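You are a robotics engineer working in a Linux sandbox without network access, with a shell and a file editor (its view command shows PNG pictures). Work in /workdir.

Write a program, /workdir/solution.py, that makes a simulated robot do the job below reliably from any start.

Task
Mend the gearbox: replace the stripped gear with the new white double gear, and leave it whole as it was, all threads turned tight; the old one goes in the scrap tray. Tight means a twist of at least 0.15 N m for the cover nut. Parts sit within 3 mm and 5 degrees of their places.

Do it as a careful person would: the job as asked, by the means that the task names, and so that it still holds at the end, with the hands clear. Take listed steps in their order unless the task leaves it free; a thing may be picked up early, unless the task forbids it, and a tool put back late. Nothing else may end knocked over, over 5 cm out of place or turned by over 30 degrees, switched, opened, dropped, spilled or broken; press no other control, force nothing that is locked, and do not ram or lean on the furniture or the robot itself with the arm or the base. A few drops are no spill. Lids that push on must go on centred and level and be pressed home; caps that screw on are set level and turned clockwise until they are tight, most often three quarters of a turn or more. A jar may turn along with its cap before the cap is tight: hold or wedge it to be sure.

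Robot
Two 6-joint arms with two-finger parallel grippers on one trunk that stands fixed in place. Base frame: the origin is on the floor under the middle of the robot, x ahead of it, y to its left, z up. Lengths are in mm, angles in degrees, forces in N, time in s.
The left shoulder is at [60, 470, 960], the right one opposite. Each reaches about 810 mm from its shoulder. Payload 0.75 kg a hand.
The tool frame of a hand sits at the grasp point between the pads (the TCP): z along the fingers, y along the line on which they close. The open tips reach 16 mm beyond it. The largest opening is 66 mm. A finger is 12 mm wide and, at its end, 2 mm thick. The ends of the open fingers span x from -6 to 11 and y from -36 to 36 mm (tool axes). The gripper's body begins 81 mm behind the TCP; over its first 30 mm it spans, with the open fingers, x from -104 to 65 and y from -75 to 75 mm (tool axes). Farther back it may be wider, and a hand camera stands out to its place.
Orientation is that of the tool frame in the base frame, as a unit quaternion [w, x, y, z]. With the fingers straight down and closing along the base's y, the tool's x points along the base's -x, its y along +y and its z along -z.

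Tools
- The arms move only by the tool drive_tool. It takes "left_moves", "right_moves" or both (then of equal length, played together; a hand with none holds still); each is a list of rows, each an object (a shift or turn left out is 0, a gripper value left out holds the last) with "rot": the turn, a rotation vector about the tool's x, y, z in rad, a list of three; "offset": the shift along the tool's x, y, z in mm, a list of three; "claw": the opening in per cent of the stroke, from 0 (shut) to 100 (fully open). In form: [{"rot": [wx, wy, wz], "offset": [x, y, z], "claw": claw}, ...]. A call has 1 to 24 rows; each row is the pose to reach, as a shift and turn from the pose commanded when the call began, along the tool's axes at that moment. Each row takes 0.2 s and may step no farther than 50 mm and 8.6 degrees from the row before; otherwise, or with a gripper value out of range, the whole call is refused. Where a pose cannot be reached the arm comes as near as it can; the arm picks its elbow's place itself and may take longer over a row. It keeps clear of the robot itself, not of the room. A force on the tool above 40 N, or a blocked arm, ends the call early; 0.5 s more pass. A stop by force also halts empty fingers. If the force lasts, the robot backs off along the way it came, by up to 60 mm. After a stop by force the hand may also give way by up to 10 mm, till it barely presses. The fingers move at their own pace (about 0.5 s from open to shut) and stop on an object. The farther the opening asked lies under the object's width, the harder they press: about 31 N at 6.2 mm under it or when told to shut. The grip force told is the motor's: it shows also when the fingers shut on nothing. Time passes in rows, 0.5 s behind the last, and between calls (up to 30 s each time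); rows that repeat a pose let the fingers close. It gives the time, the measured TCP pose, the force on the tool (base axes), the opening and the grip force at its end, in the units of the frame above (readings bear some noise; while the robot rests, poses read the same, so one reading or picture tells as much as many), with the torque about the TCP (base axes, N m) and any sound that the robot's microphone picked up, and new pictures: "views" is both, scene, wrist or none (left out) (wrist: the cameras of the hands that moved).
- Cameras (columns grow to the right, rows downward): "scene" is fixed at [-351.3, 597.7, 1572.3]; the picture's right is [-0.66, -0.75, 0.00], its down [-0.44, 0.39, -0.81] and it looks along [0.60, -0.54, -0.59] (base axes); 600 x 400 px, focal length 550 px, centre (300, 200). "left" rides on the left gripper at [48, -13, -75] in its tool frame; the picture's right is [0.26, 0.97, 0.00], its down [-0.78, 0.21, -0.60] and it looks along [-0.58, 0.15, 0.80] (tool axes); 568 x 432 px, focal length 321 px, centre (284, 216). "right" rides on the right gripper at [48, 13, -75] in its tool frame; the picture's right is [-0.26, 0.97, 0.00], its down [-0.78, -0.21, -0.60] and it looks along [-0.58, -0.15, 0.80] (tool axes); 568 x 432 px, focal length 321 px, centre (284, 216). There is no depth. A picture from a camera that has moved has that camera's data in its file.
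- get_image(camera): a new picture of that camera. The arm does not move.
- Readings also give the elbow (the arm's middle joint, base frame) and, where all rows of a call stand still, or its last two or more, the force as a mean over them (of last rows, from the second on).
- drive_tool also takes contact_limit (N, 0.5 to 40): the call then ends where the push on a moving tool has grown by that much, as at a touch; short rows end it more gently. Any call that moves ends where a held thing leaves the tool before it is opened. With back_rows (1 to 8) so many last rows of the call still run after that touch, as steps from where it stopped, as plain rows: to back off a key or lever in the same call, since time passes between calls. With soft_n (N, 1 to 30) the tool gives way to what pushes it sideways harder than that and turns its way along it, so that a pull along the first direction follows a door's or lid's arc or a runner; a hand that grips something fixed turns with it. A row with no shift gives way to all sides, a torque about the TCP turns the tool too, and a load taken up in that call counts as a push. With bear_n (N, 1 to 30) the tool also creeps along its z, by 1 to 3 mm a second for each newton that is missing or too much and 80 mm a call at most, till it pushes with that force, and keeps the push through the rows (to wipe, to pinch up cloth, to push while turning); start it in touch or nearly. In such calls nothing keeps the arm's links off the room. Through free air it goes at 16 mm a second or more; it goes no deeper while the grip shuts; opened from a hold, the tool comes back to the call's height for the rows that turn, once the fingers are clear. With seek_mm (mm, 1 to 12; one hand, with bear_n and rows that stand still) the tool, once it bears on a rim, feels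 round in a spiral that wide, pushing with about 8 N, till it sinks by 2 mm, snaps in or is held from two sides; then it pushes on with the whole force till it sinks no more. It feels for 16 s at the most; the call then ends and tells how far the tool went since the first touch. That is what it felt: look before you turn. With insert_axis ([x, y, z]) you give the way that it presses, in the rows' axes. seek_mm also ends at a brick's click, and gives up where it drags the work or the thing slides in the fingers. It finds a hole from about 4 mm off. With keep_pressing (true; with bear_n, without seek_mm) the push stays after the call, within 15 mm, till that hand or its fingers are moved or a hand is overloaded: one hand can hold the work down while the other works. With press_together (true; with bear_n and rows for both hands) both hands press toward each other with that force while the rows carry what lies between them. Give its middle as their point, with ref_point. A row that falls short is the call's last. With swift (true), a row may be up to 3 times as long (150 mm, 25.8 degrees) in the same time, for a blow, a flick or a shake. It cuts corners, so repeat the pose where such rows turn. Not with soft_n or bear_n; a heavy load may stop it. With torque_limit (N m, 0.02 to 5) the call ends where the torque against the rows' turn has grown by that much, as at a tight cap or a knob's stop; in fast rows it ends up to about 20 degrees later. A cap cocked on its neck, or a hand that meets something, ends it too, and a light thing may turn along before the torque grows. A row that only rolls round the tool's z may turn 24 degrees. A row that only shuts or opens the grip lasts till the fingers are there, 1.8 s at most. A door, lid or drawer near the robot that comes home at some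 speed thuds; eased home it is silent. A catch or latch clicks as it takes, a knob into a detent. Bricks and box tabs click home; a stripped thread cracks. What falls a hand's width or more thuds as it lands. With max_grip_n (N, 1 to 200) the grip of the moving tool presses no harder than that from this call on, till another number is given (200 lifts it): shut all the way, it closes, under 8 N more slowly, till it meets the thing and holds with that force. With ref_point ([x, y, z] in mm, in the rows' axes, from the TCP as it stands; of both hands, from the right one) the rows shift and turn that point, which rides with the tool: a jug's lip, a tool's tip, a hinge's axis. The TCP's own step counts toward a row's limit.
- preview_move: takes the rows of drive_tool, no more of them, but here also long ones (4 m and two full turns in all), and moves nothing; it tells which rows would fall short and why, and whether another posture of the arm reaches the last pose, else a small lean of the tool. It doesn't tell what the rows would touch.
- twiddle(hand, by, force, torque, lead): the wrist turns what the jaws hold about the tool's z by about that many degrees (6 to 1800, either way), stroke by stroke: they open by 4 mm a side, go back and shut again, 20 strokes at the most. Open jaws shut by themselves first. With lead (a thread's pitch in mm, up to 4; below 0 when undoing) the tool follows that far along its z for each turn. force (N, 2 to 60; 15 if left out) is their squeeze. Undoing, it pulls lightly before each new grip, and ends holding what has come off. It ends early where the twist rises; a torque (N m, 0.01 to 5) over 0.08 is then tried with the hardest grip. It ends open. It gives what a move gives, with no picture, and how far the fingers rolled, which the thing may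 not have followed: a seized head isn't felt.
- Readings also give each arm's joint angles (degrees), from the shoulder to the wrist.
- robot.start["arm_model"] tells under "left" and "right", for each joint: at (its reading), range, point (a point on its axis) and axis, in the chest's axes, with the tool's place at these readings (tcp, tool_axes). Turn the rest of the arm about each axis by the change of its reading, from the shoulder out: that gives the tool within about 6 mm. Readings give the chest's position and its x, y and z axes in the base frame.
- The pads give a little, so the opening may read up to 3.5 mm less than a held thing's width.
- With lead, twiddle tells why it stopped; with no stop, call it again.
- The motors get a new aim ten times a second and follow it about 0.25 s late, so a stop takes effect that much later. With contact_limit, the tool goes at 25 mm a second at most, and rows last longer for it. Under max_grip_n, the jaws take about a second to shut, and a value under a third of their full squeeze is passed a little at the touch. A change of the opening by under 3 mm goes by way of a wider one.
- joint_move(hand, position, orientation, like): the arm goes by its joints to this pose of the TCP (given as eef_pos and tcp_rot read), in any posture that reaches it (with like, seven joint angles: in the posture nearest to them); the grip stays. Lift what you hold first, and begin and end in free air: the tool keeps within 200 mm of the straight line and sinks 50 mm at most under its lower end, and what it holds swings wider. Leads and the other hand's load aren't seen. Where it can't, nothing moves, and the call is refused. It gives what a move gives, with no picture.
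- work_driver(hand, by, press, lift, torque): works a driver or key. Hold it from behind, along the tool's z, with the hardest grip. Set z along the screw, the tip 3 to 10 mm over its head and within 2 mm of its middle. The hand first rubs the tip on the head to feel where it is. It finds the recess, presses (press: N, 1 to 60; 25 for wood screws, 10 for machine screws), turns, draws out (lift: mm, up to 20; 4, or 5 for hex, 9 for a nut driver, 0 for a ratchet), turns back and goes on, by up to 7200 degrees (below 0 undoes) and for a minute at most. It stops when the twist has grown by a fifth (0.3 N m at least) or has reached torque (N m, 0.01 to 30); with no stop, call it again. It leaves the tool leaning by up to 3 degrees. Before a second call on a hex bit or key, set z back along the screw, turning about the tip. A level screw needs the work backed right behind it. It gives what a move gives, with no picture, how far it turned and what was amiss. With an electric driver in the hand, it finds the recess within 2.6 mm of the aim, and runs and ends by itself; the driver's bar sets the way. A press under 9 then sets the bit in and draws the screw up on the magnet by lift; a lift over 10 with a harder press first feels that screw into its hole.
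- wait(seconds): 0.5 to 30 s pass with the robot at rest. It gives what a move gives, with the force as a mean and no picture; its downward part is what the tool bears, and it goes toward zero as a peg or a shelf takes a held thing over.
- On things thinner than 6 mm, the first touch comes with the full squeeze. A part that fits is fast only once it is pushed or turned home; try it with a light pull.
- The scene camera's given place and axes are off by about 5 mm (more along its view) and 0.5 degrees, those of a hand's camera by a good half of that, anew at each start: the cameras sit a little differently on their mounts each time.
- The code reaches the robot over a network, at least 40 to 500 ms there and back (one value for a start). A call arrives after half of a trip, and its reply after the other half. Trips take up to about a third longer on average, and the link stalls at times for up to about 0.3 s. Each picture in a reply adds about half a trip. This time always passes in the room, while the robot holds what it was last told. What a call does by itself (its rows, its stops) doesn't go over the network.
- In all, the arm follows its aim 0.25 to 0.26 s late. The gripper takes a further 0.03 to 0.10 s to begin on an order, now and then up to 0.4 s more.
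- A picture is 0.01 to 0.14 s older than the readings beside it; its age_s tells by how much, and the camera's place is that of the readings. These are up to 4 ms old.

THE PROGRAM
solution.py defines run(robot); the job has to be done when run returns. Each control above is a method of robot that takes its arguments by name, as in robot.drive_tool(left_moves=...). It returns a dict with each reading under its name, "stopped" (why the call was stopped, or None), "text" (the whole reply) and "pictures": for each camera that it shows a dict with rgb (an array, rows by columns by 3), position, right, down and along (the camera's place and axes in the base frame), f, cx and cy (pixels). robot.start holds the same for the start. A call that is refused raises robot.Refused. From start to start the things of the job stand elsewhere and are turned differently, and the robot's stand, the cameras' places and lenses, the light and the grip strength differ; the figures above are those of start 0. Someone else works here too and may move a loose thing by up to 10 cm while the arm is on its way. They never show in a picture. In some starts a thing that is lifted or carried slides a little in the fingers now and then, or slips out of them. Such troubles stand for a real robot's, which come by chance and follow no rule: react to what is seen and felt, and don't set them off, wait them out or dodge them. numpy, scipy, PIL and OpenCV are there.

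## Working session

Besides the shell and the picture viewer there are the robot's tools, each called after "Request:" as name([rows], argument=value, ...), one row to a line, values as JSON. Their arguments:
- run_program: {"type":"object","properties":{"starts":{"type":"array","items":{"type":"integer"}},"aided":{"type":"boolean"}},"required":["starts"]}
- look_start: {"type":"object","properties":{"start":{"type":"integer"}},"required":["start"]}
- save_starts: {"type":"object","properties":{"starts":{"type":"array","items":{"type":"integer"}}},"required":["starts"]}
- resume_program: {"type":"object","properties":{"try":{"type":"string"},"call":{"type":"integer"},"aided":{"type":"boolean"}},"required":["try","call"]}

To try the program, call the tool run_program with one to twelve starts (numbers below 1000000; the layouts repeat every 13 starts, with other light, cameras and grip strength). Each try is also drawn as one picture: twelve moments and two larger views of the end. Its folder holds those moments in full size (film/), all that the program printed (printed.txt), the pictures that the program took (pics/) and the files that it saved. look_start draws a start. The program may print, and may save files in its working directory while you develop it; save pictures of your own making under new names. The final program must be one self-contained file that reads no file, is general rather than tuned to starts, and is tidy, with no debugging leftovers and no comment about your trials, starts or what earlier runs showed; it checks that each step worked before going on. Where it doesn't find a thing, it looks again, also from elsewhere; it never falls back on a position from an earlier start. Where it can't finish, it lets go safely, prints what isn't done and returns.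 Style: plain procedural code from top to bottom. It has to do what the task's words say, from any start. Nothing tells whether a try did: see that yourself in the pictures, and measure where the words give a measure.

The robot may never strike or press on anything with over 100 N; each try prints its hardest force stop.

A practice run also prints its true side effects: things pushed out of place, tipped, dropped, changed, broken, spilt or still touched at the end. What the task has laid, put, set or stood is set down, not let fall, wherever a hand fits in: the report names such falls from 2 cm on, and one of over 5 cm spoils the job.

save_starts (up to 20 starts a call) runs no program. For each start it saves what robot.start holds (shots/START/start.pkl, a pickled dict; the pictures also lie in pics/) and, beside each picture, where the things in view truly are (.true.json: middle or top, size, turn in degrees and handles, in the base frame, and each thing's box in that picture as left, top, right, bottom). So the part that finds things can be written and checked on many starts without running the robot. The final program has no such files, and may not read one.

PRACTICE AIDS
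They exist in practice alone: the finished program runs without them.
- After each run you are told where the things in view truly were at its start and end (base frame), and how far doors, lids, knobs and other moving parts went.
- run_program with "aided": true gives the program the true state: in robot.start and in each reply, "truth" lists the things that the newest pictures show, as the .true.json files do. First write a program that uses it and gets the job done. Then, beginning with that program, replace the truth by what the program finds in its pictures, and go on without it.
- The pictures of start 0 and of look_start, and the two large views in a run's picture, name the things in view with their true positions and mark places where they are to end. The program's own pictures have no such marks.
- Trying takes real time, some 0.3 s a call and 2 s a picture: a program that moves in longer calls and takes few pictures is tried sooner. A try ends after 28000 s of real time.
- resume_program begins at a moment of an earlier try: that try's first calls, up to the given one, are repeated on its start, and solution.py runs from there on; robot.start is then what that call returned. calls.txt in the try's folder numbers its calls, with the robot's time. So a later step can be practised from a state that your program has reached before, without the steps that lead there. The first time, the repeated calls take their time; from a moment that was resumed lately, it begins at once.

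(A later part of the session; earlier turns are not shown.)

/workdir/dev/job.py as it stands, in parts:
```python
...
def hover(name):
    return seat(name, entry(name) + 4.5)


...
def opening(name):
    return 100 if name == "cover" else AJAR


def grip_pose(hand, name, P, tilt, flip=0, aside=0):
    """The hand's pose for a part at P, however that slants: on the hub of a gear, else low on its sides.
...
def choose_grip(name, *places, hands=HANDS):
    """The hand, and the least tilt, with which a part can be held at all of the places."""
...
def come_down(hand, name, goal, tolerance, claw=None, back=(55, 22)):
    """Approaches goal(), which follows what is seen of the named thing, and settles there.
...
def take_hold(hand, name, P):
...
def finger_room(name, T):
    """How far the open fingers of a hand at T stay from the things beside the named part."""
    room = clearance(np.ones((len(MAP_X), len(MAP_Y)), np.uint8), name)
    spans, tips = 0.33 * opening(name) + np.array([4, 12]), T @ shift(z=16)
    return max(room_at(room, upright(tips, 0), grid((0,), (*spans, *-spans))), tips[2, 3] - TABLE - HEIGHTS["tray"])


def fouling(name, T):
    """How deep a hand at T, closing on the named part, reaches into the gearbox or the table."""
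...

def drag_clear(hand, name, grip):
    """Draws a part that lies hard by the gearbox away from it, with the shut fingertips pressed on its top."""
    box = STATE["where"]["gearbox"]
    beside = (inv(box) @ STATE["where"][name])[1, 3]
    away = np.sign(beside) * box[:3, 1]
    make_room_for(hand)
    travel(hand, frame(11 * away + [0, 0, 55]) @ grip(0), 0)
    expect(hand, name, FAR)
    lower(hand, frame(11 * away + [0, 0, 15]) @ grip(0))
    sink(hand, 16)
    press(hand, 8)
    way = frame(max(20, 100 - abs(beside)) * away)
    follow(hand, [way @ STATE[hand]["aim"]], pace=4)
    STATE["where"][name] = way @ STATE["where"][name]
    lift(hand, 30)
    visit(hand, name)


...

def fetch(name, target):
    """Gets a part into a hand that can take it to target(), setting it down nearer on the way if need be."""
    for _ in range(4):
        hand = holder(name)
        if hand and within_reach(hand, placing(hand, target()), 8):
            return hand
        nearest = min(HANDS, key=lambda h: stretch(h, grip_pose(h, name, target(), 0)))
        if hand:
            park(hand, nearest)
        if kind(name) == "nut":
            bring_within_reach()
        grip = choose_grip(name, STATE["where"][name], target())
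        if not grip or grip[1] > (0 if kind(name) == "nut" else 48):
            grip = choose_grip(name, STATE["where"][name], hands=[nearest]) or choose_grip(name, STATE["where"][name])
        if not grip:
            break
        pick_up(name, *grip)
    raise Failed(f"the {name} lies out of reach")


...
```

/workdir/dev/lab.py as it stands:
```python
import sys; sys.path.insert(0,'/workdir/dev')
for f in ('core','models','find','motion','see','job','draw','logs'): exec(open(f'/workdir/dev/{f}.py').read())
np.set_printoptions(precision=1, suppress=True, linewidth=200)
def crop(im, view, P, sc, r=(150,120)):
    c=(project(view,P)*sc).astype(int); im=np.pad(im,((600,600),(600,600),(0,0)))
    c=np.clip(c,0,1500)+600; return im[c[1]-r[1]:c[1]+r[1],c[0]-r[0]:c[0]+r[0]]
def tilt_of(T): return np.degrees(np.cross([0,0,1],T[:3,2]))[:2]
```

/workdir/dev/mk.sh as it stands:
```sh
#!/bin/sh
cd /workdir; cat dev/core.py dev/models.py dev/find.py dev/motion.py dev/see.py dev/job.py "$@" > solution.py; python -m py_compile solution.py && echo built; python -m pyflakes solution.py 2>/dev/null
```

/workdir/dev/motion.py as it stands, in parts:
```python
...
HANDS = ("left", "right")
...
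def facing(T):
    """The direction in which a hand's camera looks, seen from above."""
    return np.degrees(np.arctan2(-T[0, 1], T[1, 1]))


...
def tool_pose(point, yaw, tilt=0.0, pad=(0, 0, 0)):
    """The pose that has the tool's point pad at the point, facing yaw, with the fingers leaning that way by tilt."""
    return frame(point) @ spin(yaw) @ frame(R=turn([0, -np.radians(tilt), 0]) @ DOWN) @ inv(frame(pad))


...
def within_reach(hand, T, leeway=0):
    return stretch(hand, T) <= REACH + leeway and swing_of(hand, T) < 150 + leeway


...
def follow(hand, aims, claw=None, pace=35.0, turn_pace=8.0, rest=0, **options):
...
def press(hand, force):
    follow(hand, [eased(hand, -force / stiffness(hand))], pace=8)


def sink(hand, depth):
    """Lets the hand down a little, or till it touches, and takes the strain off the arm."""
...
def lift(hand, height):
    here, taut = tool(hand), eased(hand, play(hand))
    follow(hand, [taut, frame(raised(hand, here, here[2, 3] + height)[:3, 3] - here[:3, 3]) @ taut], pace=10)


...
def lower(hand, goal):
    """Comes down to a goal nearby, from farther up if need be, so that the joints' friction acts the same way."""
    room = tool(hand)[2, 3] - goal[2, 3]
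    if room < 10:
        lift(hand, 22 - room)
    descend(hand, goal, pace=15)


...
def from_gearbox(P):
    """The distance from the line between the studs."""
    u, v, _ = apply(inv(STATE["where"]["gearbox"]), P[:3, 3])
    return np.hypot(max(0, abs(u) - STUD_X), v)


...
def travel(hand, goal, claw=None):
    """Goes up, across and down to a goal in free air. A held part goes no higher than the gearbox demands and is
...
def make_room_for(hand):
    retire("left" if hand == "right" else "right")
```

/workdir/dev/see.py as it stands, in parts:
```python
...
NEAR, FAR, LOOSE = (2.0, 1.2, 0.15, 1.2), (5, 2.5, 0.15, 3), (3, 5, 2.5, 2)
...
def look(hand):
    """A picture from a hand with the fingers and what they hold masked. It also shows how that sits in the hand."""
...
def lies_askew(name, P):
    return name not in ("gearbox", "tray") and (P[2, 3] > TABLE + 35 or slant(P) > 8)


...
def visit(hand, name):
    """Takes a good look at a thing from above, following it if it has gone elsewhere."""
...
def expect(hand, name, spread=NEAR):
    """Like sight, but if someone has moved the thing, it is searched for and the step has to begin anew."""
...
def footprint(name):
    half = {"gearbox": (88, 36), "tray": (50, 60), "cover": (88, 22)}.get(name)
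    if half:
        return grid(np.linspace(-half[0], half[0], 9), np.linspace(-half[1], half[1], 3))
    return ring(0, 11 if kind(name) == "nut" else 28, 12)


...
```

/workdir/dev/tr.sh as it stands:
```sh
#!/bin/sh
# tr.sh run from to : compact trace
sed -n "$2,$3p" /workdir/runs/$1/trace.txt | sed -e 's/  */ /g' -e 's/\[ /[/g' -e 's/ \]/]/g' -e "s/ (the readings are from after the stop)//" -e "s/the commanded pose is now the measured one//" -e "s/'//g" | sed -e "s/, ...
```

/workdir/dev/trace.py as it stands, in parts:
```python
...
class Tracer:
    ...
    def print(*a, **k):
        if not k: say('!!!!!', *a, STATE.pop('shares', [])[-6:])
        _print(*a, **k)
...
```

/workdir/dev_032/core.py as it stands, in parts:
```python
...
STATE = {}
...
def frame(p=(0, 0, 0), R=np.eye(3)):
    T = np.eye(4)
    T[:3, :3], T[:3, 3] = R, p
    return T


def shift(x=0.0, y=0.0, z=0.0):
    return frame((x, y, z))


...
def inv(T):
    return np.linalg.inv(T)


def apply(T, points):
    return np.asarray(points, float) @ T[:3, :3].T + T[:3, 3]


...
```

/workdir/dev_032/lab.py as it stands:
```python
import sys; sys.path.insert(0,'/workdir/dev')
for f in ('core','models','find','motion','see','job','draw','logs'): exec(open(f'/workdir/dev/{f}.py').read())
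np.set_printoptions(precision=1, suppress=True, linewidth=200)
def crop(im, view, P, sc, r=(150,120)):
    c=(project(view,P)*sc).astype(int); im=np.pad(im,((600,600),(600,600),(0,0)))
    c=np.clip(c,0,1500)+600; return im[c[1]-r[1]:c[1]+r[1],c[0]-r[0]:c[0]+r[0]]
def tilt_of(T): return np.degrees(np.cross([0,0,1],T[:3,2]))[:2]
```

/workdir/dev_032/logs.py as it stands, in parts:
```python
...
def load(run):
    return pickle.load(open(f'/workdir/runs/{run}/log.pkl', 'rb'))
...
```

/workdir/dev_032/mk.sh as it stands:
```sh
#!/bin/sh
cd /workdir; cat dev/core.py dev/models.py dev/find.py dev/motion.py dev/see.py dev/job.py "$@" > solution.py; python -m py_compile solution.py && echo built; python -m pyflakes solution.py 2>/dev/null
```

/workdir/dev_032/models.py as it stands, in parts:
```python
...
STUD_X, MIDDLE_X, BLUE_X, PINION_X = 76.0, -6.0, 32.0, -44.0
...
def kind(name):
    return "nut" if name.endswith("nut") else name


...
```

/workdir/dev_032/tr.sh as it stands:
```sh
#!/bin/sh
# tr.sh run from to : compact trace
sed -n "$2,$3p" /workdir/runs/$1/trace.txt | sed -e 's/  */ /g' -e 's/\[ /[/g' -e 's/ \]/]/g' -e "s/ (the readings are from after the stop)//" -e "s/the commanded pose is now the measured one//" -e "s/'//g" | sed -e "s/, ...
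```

Request:
resume_program(try="033_start144", call=156, aided=true)

```text
start 144: the program ran to its end; ended at 325 s after 64 calls; force stops 0; side effects: none; picture: runs/036_start144/film.png
truly, at the start (base frame, mm): gearbox frame middle [338.0, 27.0, 769.0], turned -68.0 degrees; pinion middle [321.0, 68.0, 772.0], turned -68.0 degrees; white double gear middle [353.0, -154.0, 737.0], turned -25.0 degrees; blue gear middle [350.0, -3.0, 789.0], turned -68.0 degrees; gearbox cover middle [338.0, 27.0, 806.0], turned -68.0 degrees; cover nut middle [309.0, 97.0, 817.0], turned -68.0 degrees; cover nut middle [366.0, -44.0, 817.0], turned -68.0 degrees; stripped gear middle [336.0, 33.0, 783.0], turned -68.0 degrees; scrap tray top [402.0, 241.0, 724.0], turned -83.0 degrees; scrap tray middle [402.0, 241.0, 734.0], turned -83.0 degrees; printed wheel middle [522.0, 348.0, 760.0], turned to 0.0 degrees (shut 0.0, open 360.0); test probe middle [504.0, 240.0, 726.0], turned -90.0 degrees; USB cable middle [612.0, 271.0, 735.0]; motor test rig middle [522.0, 420.0, 751.0], turned -90.0 degrees; USB plug middle [598.0, 402.0, 752.0], turned -96.0 degrees; wire connector middle [730.0, 370.0, 881.0], turned -102.0 degrees
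truly, at the end (base frame, mm): gearbox frame middle [336.0, 27.0, 769.0], turned -70.0 degrees; pinion middle [321.0, 69.0, 772.0], turned -71.0 degrees; white double gear middle [353.0, -154.0, 737.0], turned -25.0 degrees; blue gear middle [347.0, -3.0, 789.0], turned -72.0 degrees; gearbox cover middle [337.0, 27.0, 806.0], turned -71.0 degrees; cover nut middle [301.0, 222.0, 727.0], turned -93.0 degrees; cover nut middle [429.0, -168.0, 727.0], turned -97.0 degrees; stripped gear middle [335.0, 33.0, 783.0], turned -70.0 degrees; scrap tray top [402.0, 241.0, 724.0], turned -83.0 degrees; insulated screwdriver middle [494.0, -133.0, 726.0], turned 180.0 degrees; long link middle [547.0, 30.0, 728.0], turned -82.0 degrees; scrap tray middle [402.0, 241.0, 734.0], turned -83.0 degrees; short link middle [539.0, -141.0, 728.0], turned -110.0 degrees; red meter lead middle [590.0, 85.0, 726.0]; circuit board middle [520.0, -290.0, 726.0], turned -85.0 degrees; printed wheel middle [522.0, 348.0, 760.0], turned to 0.0 degrees (shut 0.0, open 360.0)
truly, parts that move: printed wheel turns from 0 (shut) to 360 (open) degrees: 0 at the start, 0 to 0 on the way, 0 at the end
```

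```bash
cd /workdir; dev/tr.sh 036_start144 1 50 200
```

```text
restoring 033_start144 156
===== refit cover
----- recover cover [393.6 51.2 850.]
157 t=248 l lift<recover [396.9 48. 908.9] off [0.2 1.1 -23.8] F [-0.8, 0.8, -3.9] 0.05 w 66.0 0.0 roll 16.7 
158 t=250 l travel<view_from_above [368.4 82.4 921.8] off [2.4 -3.6 -4.7] F [4.4, -5.3, 2.8] 0.0 w 66.0 0.1 roll 2.5 
 #159 cover [382. 58.3 721.] -70.1 [co 0.71, co 0.90] T(393 63 724 y-69 t0) 
160 t=259 l travel<drag_clear [390.4 60.5 805.3] off [-0.6 -2.1 6.1] F [2.3, -1.5, 2.9] 0.01 w 0.0 15.7 roll 21.1 
 #161 cover [382.9 58.9 720.1] -69.9 [co 0.69] T(393 63 724 y-69 t0) 
162 t=261 l lower<drag_clear [392.2 61.5 749.8] off [-2.8 -0.3 2.2] F [-6.1, 6.5, 2.2] 0.03 w 0.0 16.2 roll 21.9 
163 t=262 l sink<drag_clear [392. 62. 744.8] off [0.4 -3.8 9.9] F [-7.0, 6.8, 10.1] -0.01 w 0.0 16.2 roll 21.9 
164 t=263 l relax<sink [392.2 62.1 745.] off [-4.5 2.4 -9.6] F [-0.4, -0.6, 0.1] 0.0 w 0.0 16.3 roll 22.2 
165 t=264 l press<drag_clear [392.5 61.9 744.8] off [0.2 -3. 7.3] F [-1.3, 1.2, 8.6] -0.02 w 0.0 15.8 roll 22.3 
166 t=266 l drag_clear<pick_up [425.1 70.3 744.7] off [-0.9 -6.3 7.2] F [-10.1, 6.9, 7.3] 0.04 w 0.0 16.5 roll 25.6 
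167 t=268 l lift<drag_clear [428.7 71.9 774.8] off [-5.7 4.1 -25.1] F [0.4, -1.5, -3.8] 0.03 w 0.0 15.9 roll 25.6 
168 t=271 l travel<view_from_above [397.8 94.4 896.] off [0.4 -1. -3.5] F [4.1, -4.5, 1.7] 0.03 w 65.7 0.1 roll 2.6 
 #169 cover [414.1 65. 720.3] -65.5 [co 0.91] T(424 70 724 y-65 t0) 
170 t=273 l travel<come_down [417.7 60. 805.7] off [2.7 -3.2 5.4] F [1.8, -1.4, 2.6] 0.01 w 65.7 0.1 roll 18.2 
 #171 cover [414.6 65.8 720.1] -65.4 [co 0.93] T(424 70 724 y-65 t0) 
172 t=275 l lower<come_down [415.8 63.4 761.6] off [2.7 -2.8 3.4] F [-3.4, 4.0, 1.7] 0.0 w 65.7 0.2 roll 19.2 
 #173 cover [414.3 65.6 719.8] -65.3 [co 0.93] T(424 70 724 y-65 t0) 
174 t=276 l lower<come_down [415.7 61.7 742.7] off [2.8 -3.9 4.7] F [0.8, -1.6, 2.3] -0.02 w 65.7 0.0 roll 19.3 
175 t=276 l relax<come_down [415.7 62.2 741.6] off [-0.4 0.2 -8.6] F [5.0, -4.7, -0.5] 0.0 w 65.7 0.1 roll 19.3 
 #176 cover [414.7 65.8 719.7] -65.3 [co 0.92] T(424 70 724 y-65 t0) 
177 t=278 l sink<pick_up [414.4 63.9 736.9] off [3.1 -3.5 4.7] F [-5.0, 4.4, 4.2] 0.01 w 65.8 0.3 roll 18.9 
178 t=279 l relax<sink [414.3 64.2 737.3] off [-0.3 0.5 -7.1] F [-4.4, 5.1, -0.7] -0.01 w 65.7 0.1 roll 18.9 
179 t=280 l set_claw<shut_on [414.8 63.5 738.] off [0.2 -0.2 -6.4] F [2.9, -2.5, 1.2] -0.01 w 42.9 21.1 roll 19.0 
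180 t=282 l lift<pick_up [415.1 61. 769.4] off [-3.6 1.8 -21.] F [7.2, -7.1, -4.0] -0.01 w 42.9 21.5 roll 18.7 
182 t=286 l travel<park [438.7 69.7 772.1] off [1.3 -3.4 4.] F [1.7, -1.4, 1.5] -0.03 w 42.9 21.2 roll 21.4 
184 t=288 l touch_down<park [438.4 70.3 737.3] off [0. 0. 0.] F [9.4, -8.7, 3.0] -0.01 w 42.9 21.1 roll 22.1 stopped in row 10 (left hand): the force on the tool changed by as much as was asked; the c
185 t=289 l relax<let_go [437.1 71.8 737.3] off [-3.6 3.9 -8.4] F [2.6, -2.5, -2.8] 0.02 w 43.0 20.4 roll 22.1 
186 t=290 l set_claw<let_go [436.4 72.2 736.8] off [-4.3 4.3 -8.9] F [7.3, -7.2, -2.0] 0.07 w 65.9 0.1 roll 22.1 
187 t=292 l lift<let_go [438.4 71.3 777.4] off [-6.1 7.2 -17.9] F [0.9, 0.6, -2.8] -0.01 w 65.9 0.0 roll 22.3 
 #188 cover [436.2 73.5 719.8] -66.6 [co 0.85, co 0.94] T(446 78 724 y-66 t0) 
 fitted [blue gear, stripped gear] {left nut: 6.0, right nut: 6.0} None
 truth frame 336 27 769 y-70 t0; inion 321 69 772 y-71 t0; gear 353 -154 737 y-25 t0; gear 347 -3 789 y-72 t0; cover 446 78 724 y-66 t0; r nut 301 222 727 y-93 t0; r nut 429 -168 727 y-97 t0; gear 335
189 t=294 l travel<come_down [437.4 72.7 803.4] off [1.2 -1.4 11.1] F [1.7, -0.7, 2.0] 0.04 w 65.9 0.1 roll 23.2 
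 #190 cover [436.3 73.3 720.1] -66.7 [co 0.94] T(446 78 724 y-66 t0) 
191 t=295 l lower<come_down [436.4 73.6 759.5] off [0.1 1.6 6.9] F [-6.3, 5.8, 1.9] -0.01 w 65.9 0.0 roll 22.6 
 #192 cover [436.1 73.6 719.6] -66.6 [co 0.93] T(446 78 724 y-66 t0) 
193 t=297 l lower<come_down [437.8 71.1 742.3] off [0.5 2. 8.1] F [-5.3, 4.4, 3.0] -0.05 w 65.9 0.0 roll 22.1 
194 t=297 l relax<come_down [438. 69.4 742.2] off [-2.7 3.8 -4.4] F [3.1, -2.2, -0.8] 0.0 w 65.9 0.0 roll 22.2 
 #195 cover [436.5 73.5 719.5] -66.5 [co 0.92] T(446 78 724 y-66 t0) 
196 t=299 l sink<pick_up [437.8 69.3 740.4] off [1.9 -1.3 11.] F [1.6, -2.3, 2.5] -0.03 w 65.9 0.1 roll 22.2 
197 t=299 l sink<pick_up [436.8 70.7 736.9] off [1.9 -0.9 10.9] F [-3.4, 2.7, 5.2] 0.05 w 65.9 0.0 roll 22.2 
198 t=300 l relax<sink [436.3 71.3 737.1] off [-2.2 3.4 -1.3] F [-4.0, 4.4, -0.2] 0.01 w 65.9 0.0 roll 22.2 
199 t=302 l set_claw<shut_on [436.7 71.4 737.4] off [-1.8 3.5 -1.] F [-2.2, 1.4, -1.0] 0.02 w 43.0 21.0 roll 22.3 
200 t=304 l lift<pick_up [437. 71.9 763.6] off [-5.6 8.2 -20.4] F [-0.1, 0.9, -4.5] 0.0 w 43.0 20.8 roll 22.3 
202 t=306 l travel<come_down [325.2 25.4 857.3] off [-0.9 5.7 -15.] F [5.7, -9.6, -1.4] -0.01 w 43.0 21.6 roll 13.7 
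 #203 gearbox [325.9 22.9 766.2] -70.8 [co 0.83, ge 0.79] T(336 27 769 y-70 t0) grip [1.2 0.2 17.7] rel [-4.5 0.1 37.] tilt [-0.1 2.] yaw 0.2 H(334 32 844 y-70 t2)
204 t=308 l lift<lower [324.9 26.2 877.5] off [-1.2 6.5 -18.8] F [-0.1, 0.0, -3.4] 0.0 w 43.0 20.8 roll 13.6 
```

```bash
cd /workdir/dev; cat slips.py; python slips.py 016 017 018 026 027 028 029 031 2>&1 | cut -c1-220
```

```text
exec(open('/workdir/dev/lab.py').read())
import glob, os, sys
TN={'white gear':'white double gear','cover':'gearbox cover','left nut':'cover nut','right nut':'cover nut'}
for d in sorted(sum((glob.glob('/workdir/runs/%s_start*'%p) for p in sys.argv[1:]),[])):
    run=os.path.basename(d)
    try:
        if 'slipped' not in open(d+'/printed.txt').read(): continue
        start,log=load(run)
    except Exception as ex: continue
    took={}
    for k,(n,name,kw,r,st,last) in enumerate(log):
        if name!='drive_tool': continue
        h='left' if 'left_moves' in kw else 'right'
        held=st[h]['holds']
        if not held: took.pop(h,None); continue
        prev=[e for e in log[:k] if e[1]=='drive_tool'][-1][3]
        took.setdefault(h,prev['time_s'])
        if r[h+'_width']<12:
            land=None
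            for e in log[k+1:k+12]:
                ts=[t for t in e[3].get('truth') or [] if t['name']==TN.get(held,held) and 'centre' in t] if e[1]=='get_image' else []
                if ts: land=min(ts,key=lambda t:np.hypot(*(np.array(t['centre'][:2])-r[h+'_eef_pos'][:2]))); break
            m=re.search(r'row (\d+)',r['stopped'] or '') if (re:=__import__('re')) else None
            print(run,n,held,h[0],'held %.1f-%.1f s'%(prev['time_s']-took[h],r['time_s']-took[h]),'row',m and m.group(1),'of',len(kw[h+'_moves']),'from',np.round(prev[h+'_eef_pos']).astype(int),'at',np.round(r[h+'_eef_pos']).astype(int),'->',land and (land['centre'],land['tilt']),'box',st['where']['gearbox'][:2,3].round())
016_start31 290 white gear r held 65.7-70.4 s row 19 of 19 from [415  28 818] at [420  31 807] -> ([408.0, 15.0, 783.0], 0) box [406.  16.]
017_start35 209 blue gear l held 0.0-2.0 s row None of 7 from [380  82 806] at [379  83 846] -> ([373.0, 81.0, 799.0], 2) box [371. 109.]
017_start39 195 cover l held 1.8-5.7 s row 11 of 17 from [424  45 841] at [402 268 902] -> ([383.0, 257.0, 724.0], 0) box [427.  54.]
017_start42 200 blue gear r held 2.0-5.2 s row None of 11 from [399 -58 850] at [ 299 -178  786] -> ([296.0, -178.0, 732.0], 0) box [401. -28.]
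018_start49 316 cover r held 0.0-2.2 s row None of 6 from [ 407 -319  738] at [ 410 -317  776] -> ([411.0, -322.0, 724.0], 0) box [422.  -1.]
018_start50 176 cover r held 0.0-2.3 s row 5 of 5 from [ 377 -101  818] at [ 376 -100  847] -> ([375.0, -104.0, 806.0], 0) box [ 377. -115.]
018_start53 142 cover l held 1.7-7.6 s row 21 of 21 from [337  23 845] at [348 376 827] -> ([349.0, 373.0, 724.0], 0) box [330.  21.]
018_start53 158 blue gear r held 0.0-2.2 s row None of 7 from [352  -6 804] at [352  -6 846] -> ([348.0, -3.0, 799.0], 2) box [329.  21.]
026_start68 283 blue gear r held 0.0-1.6 s row None of 5 from [ 414 -326  750] at [ 417 -325  783] -> ([414.0, -326.0, 732.0], 0) box [438. -53.]
026_start75 188 blue gear r held 2.1-4.7 s row 7 of 10 from [438 -27 848] at [355 -52 905] -> ([140.0, -160.0, 58.0], 0) box [424. -13.]
027_start89 293 cover r held 1.6-3.8 s row 8 of 14 from [ 315 -311  772] at [ 324 -279  917] -> ([319.0, -315.0, 724.0], 0) box [ 388. -116.]
027_start89 309 cover r held 1.8-4.6 s row 11 of 13 from [ 323 -311  772] at [ 359 -177  917] -> ([448.0, -266.0, 729.0], 176) box [ 388. -116.]
028_start100 312 cover l held 1.9-3.6 s row 1 of 16 from [406 401 768] at [407 400 773] -> ([408.0, 403.0, 724.0], 0) box [371. 102.]
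031_start125 320 cover r held 1.8-7.1 s row 23 of 24 from [ 417 -328  770] at [418 -96 915] -> ([356.0, -138.0, 724.0], 180) box [429. -34.]
```

```bash
cd /workdir/dev; python - <<'E'
import re
s=open('job.py').read()
a=s.index('def drag_clear'); b=s.index('def fetch')
s=s[:a]+'''def under_plate(name):
    u, v, _ = apply(inv(STATE["where"]["gearbox"]) @ STATE["where"][name], np.insert(footprint(name), 2, 0, axis=1)).T
    return any((abs(u) < 86) & (abs(v) < 34))


def drag_clear(hand, name, yaw, tilt):
    """Draws a part that lies hard by the gearbox away from it, with the shut fingertips pressed on its top."""
    def over(z):
        point = STATE["where"][name][:3, 3] + (11 if name == "cover" else 21) * away + [0, 0, z]
        return tool_pose(point, yaw, tilt, (4, 0, 16))

    box, P = STATE["where"]["gearbox"], STATE["where"][name]
    u, v, _ = apply(inv(box), P[:3, 3])
    away = box[:3, :3] @ [u - np.clip(u, -STUD_X, STUD_X), v, 0] / max(1, from_gearbox(P))
    make_room_for(hand)
    travel(hand, over(58), 0)
    expect(hand, name, FAR)
    lower(hand, over(18))
    sink(hand, 16)
    press(hand, 8)
    follow(hand, [frame(35 * away) @ STATE[hand]["aim"]], pace=4)
    STATE["where"][name] = frame(35 * away) @ STATE["where"][name]
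    lift(hand, 30)
    visit(hand, name)


def pick_up(name, hand, tilt, flip):
    def grip(aside):
        return grip_pose(hand, name, STATE["where"][name], tilt, flip, aside)

    def merit(aside):
        T = grip(aside)
        return within_reach(hand, T), min(12, finger_room(name, T)) - fouling(name, T) - 0.04 * abs(aside)

    margin = 3.0 * (name == "cover")
    choices = range(-60, 61, 10) if name == "cover" else range(-120, 121, 15)
    for _ in range(2):
        flat = kind(name) != "nut" and not lies_askew(name, STATE["where"][name])
        if flat and (under_plate(name) or max(map(merit, choices))[1] < -12):
            drag_clear(hand, name, facing(grip(0)), tilt)
    roomiest = max(choices, key=merit)
    come_down(hand, name, lambda: shift(z=margin) @ grip(roomiest), (2.0, 2.2), opening(name))
    if margin:
        sink(hand, margin + 3)
    take_hold(hand, name, STATE["where"][name])
    del STATE["where"][name]
    lift(hand, 30)
    look(hand)


'''+s[b:]
open('job.py','w').write(s)
E
cat > t_merit.py <<'E'
exec(open('/workdir/dev/lab.py').read())
import glob, os, sys, copy
# what would the new pick_up choose at the picks of normal runs?
for d in sorted(sum((glob.glob('/workdir/runs/%s_start*'%p) for p in sys.argv[1:]),[])):
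    run=os.path.basename(d); start,log=load(run); out=[]
    for k in range(1,len(log)):
        st,prev=log[k][4],log[k-1][4]
        for h in HANDS:
            n=st[h]['holds']
            if n and not prev[h]['holds'] and n in prev['where']:
                STATE.update(copy.deepcopy(prev)); P=STATE['where'][n]
                g=choose_grip(n,P,hover(n),hands=[h]) or choose_grip(n,P,hands=[h]) 
                if not g: out.append((n,None)); continue
                hand,tilt,flip=g
                def merit(a):
                    T=grip_pose(hand,n,P,tilt,flip,a)
                    return within_reach(hand,T), min(12,finger_room(n,T))-fouling(n,T)-0.04*abs(a)
                ch=range(-60,61,10) if n=='cover' else range(-120,121,15)
                b=max(ch,key=merit); m=merit(b)[1]
                if b or m<12 or under_plate(n): out.append((n,tilt,b,round(m),round(merit(0)[1]),under_plate(n)))
    print(run,out)
E
OMP_NUM_THREADS=1 python t_merit.py 031 029 028 2>&1 | cut -c1-200
```

```text
028_start100 []
028_start101 []
028_start102 []
028_start91 []
028_start92 []
028_start93 []
028_start94 [('white gear', 0, -45, 10, -5, False)]
028_start95 []
028_start96 []
028_start97 [('left nut', 0, 30, 11, 8, False)]
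028_start98 []
028_start99 []
029_start103 []
029_start104 []
029_start105 [('left nut', 0, -15, 11, 11, False)]
029_start106 []
029_start107 []
029_start108 []
029_start109 []
029_start110 [('left nut', 0, 15, 11, 9, False)]
029_start111 [('left nut', 0, -15, 11, 11, False)]
029_start112 []
029_start113 []
029_start114 []
031_start115 []
031_start116 []
031_start117 [('left nut', 0, 15, 11, 8, False)]
031_start118 [('left nut', 0, -15, 11, 11, False)]
031_start119 []
031_start120 []
031_start121 []
031_start122 []
031_start123 [('left nut', 0, 30, 11, 4, False)]
031_start124 []
031_start125 []
031_start126 []
```

```bash
cd /workdir/dev
./mk.sh /workdir/dev/trace.py
```

```text
built
```

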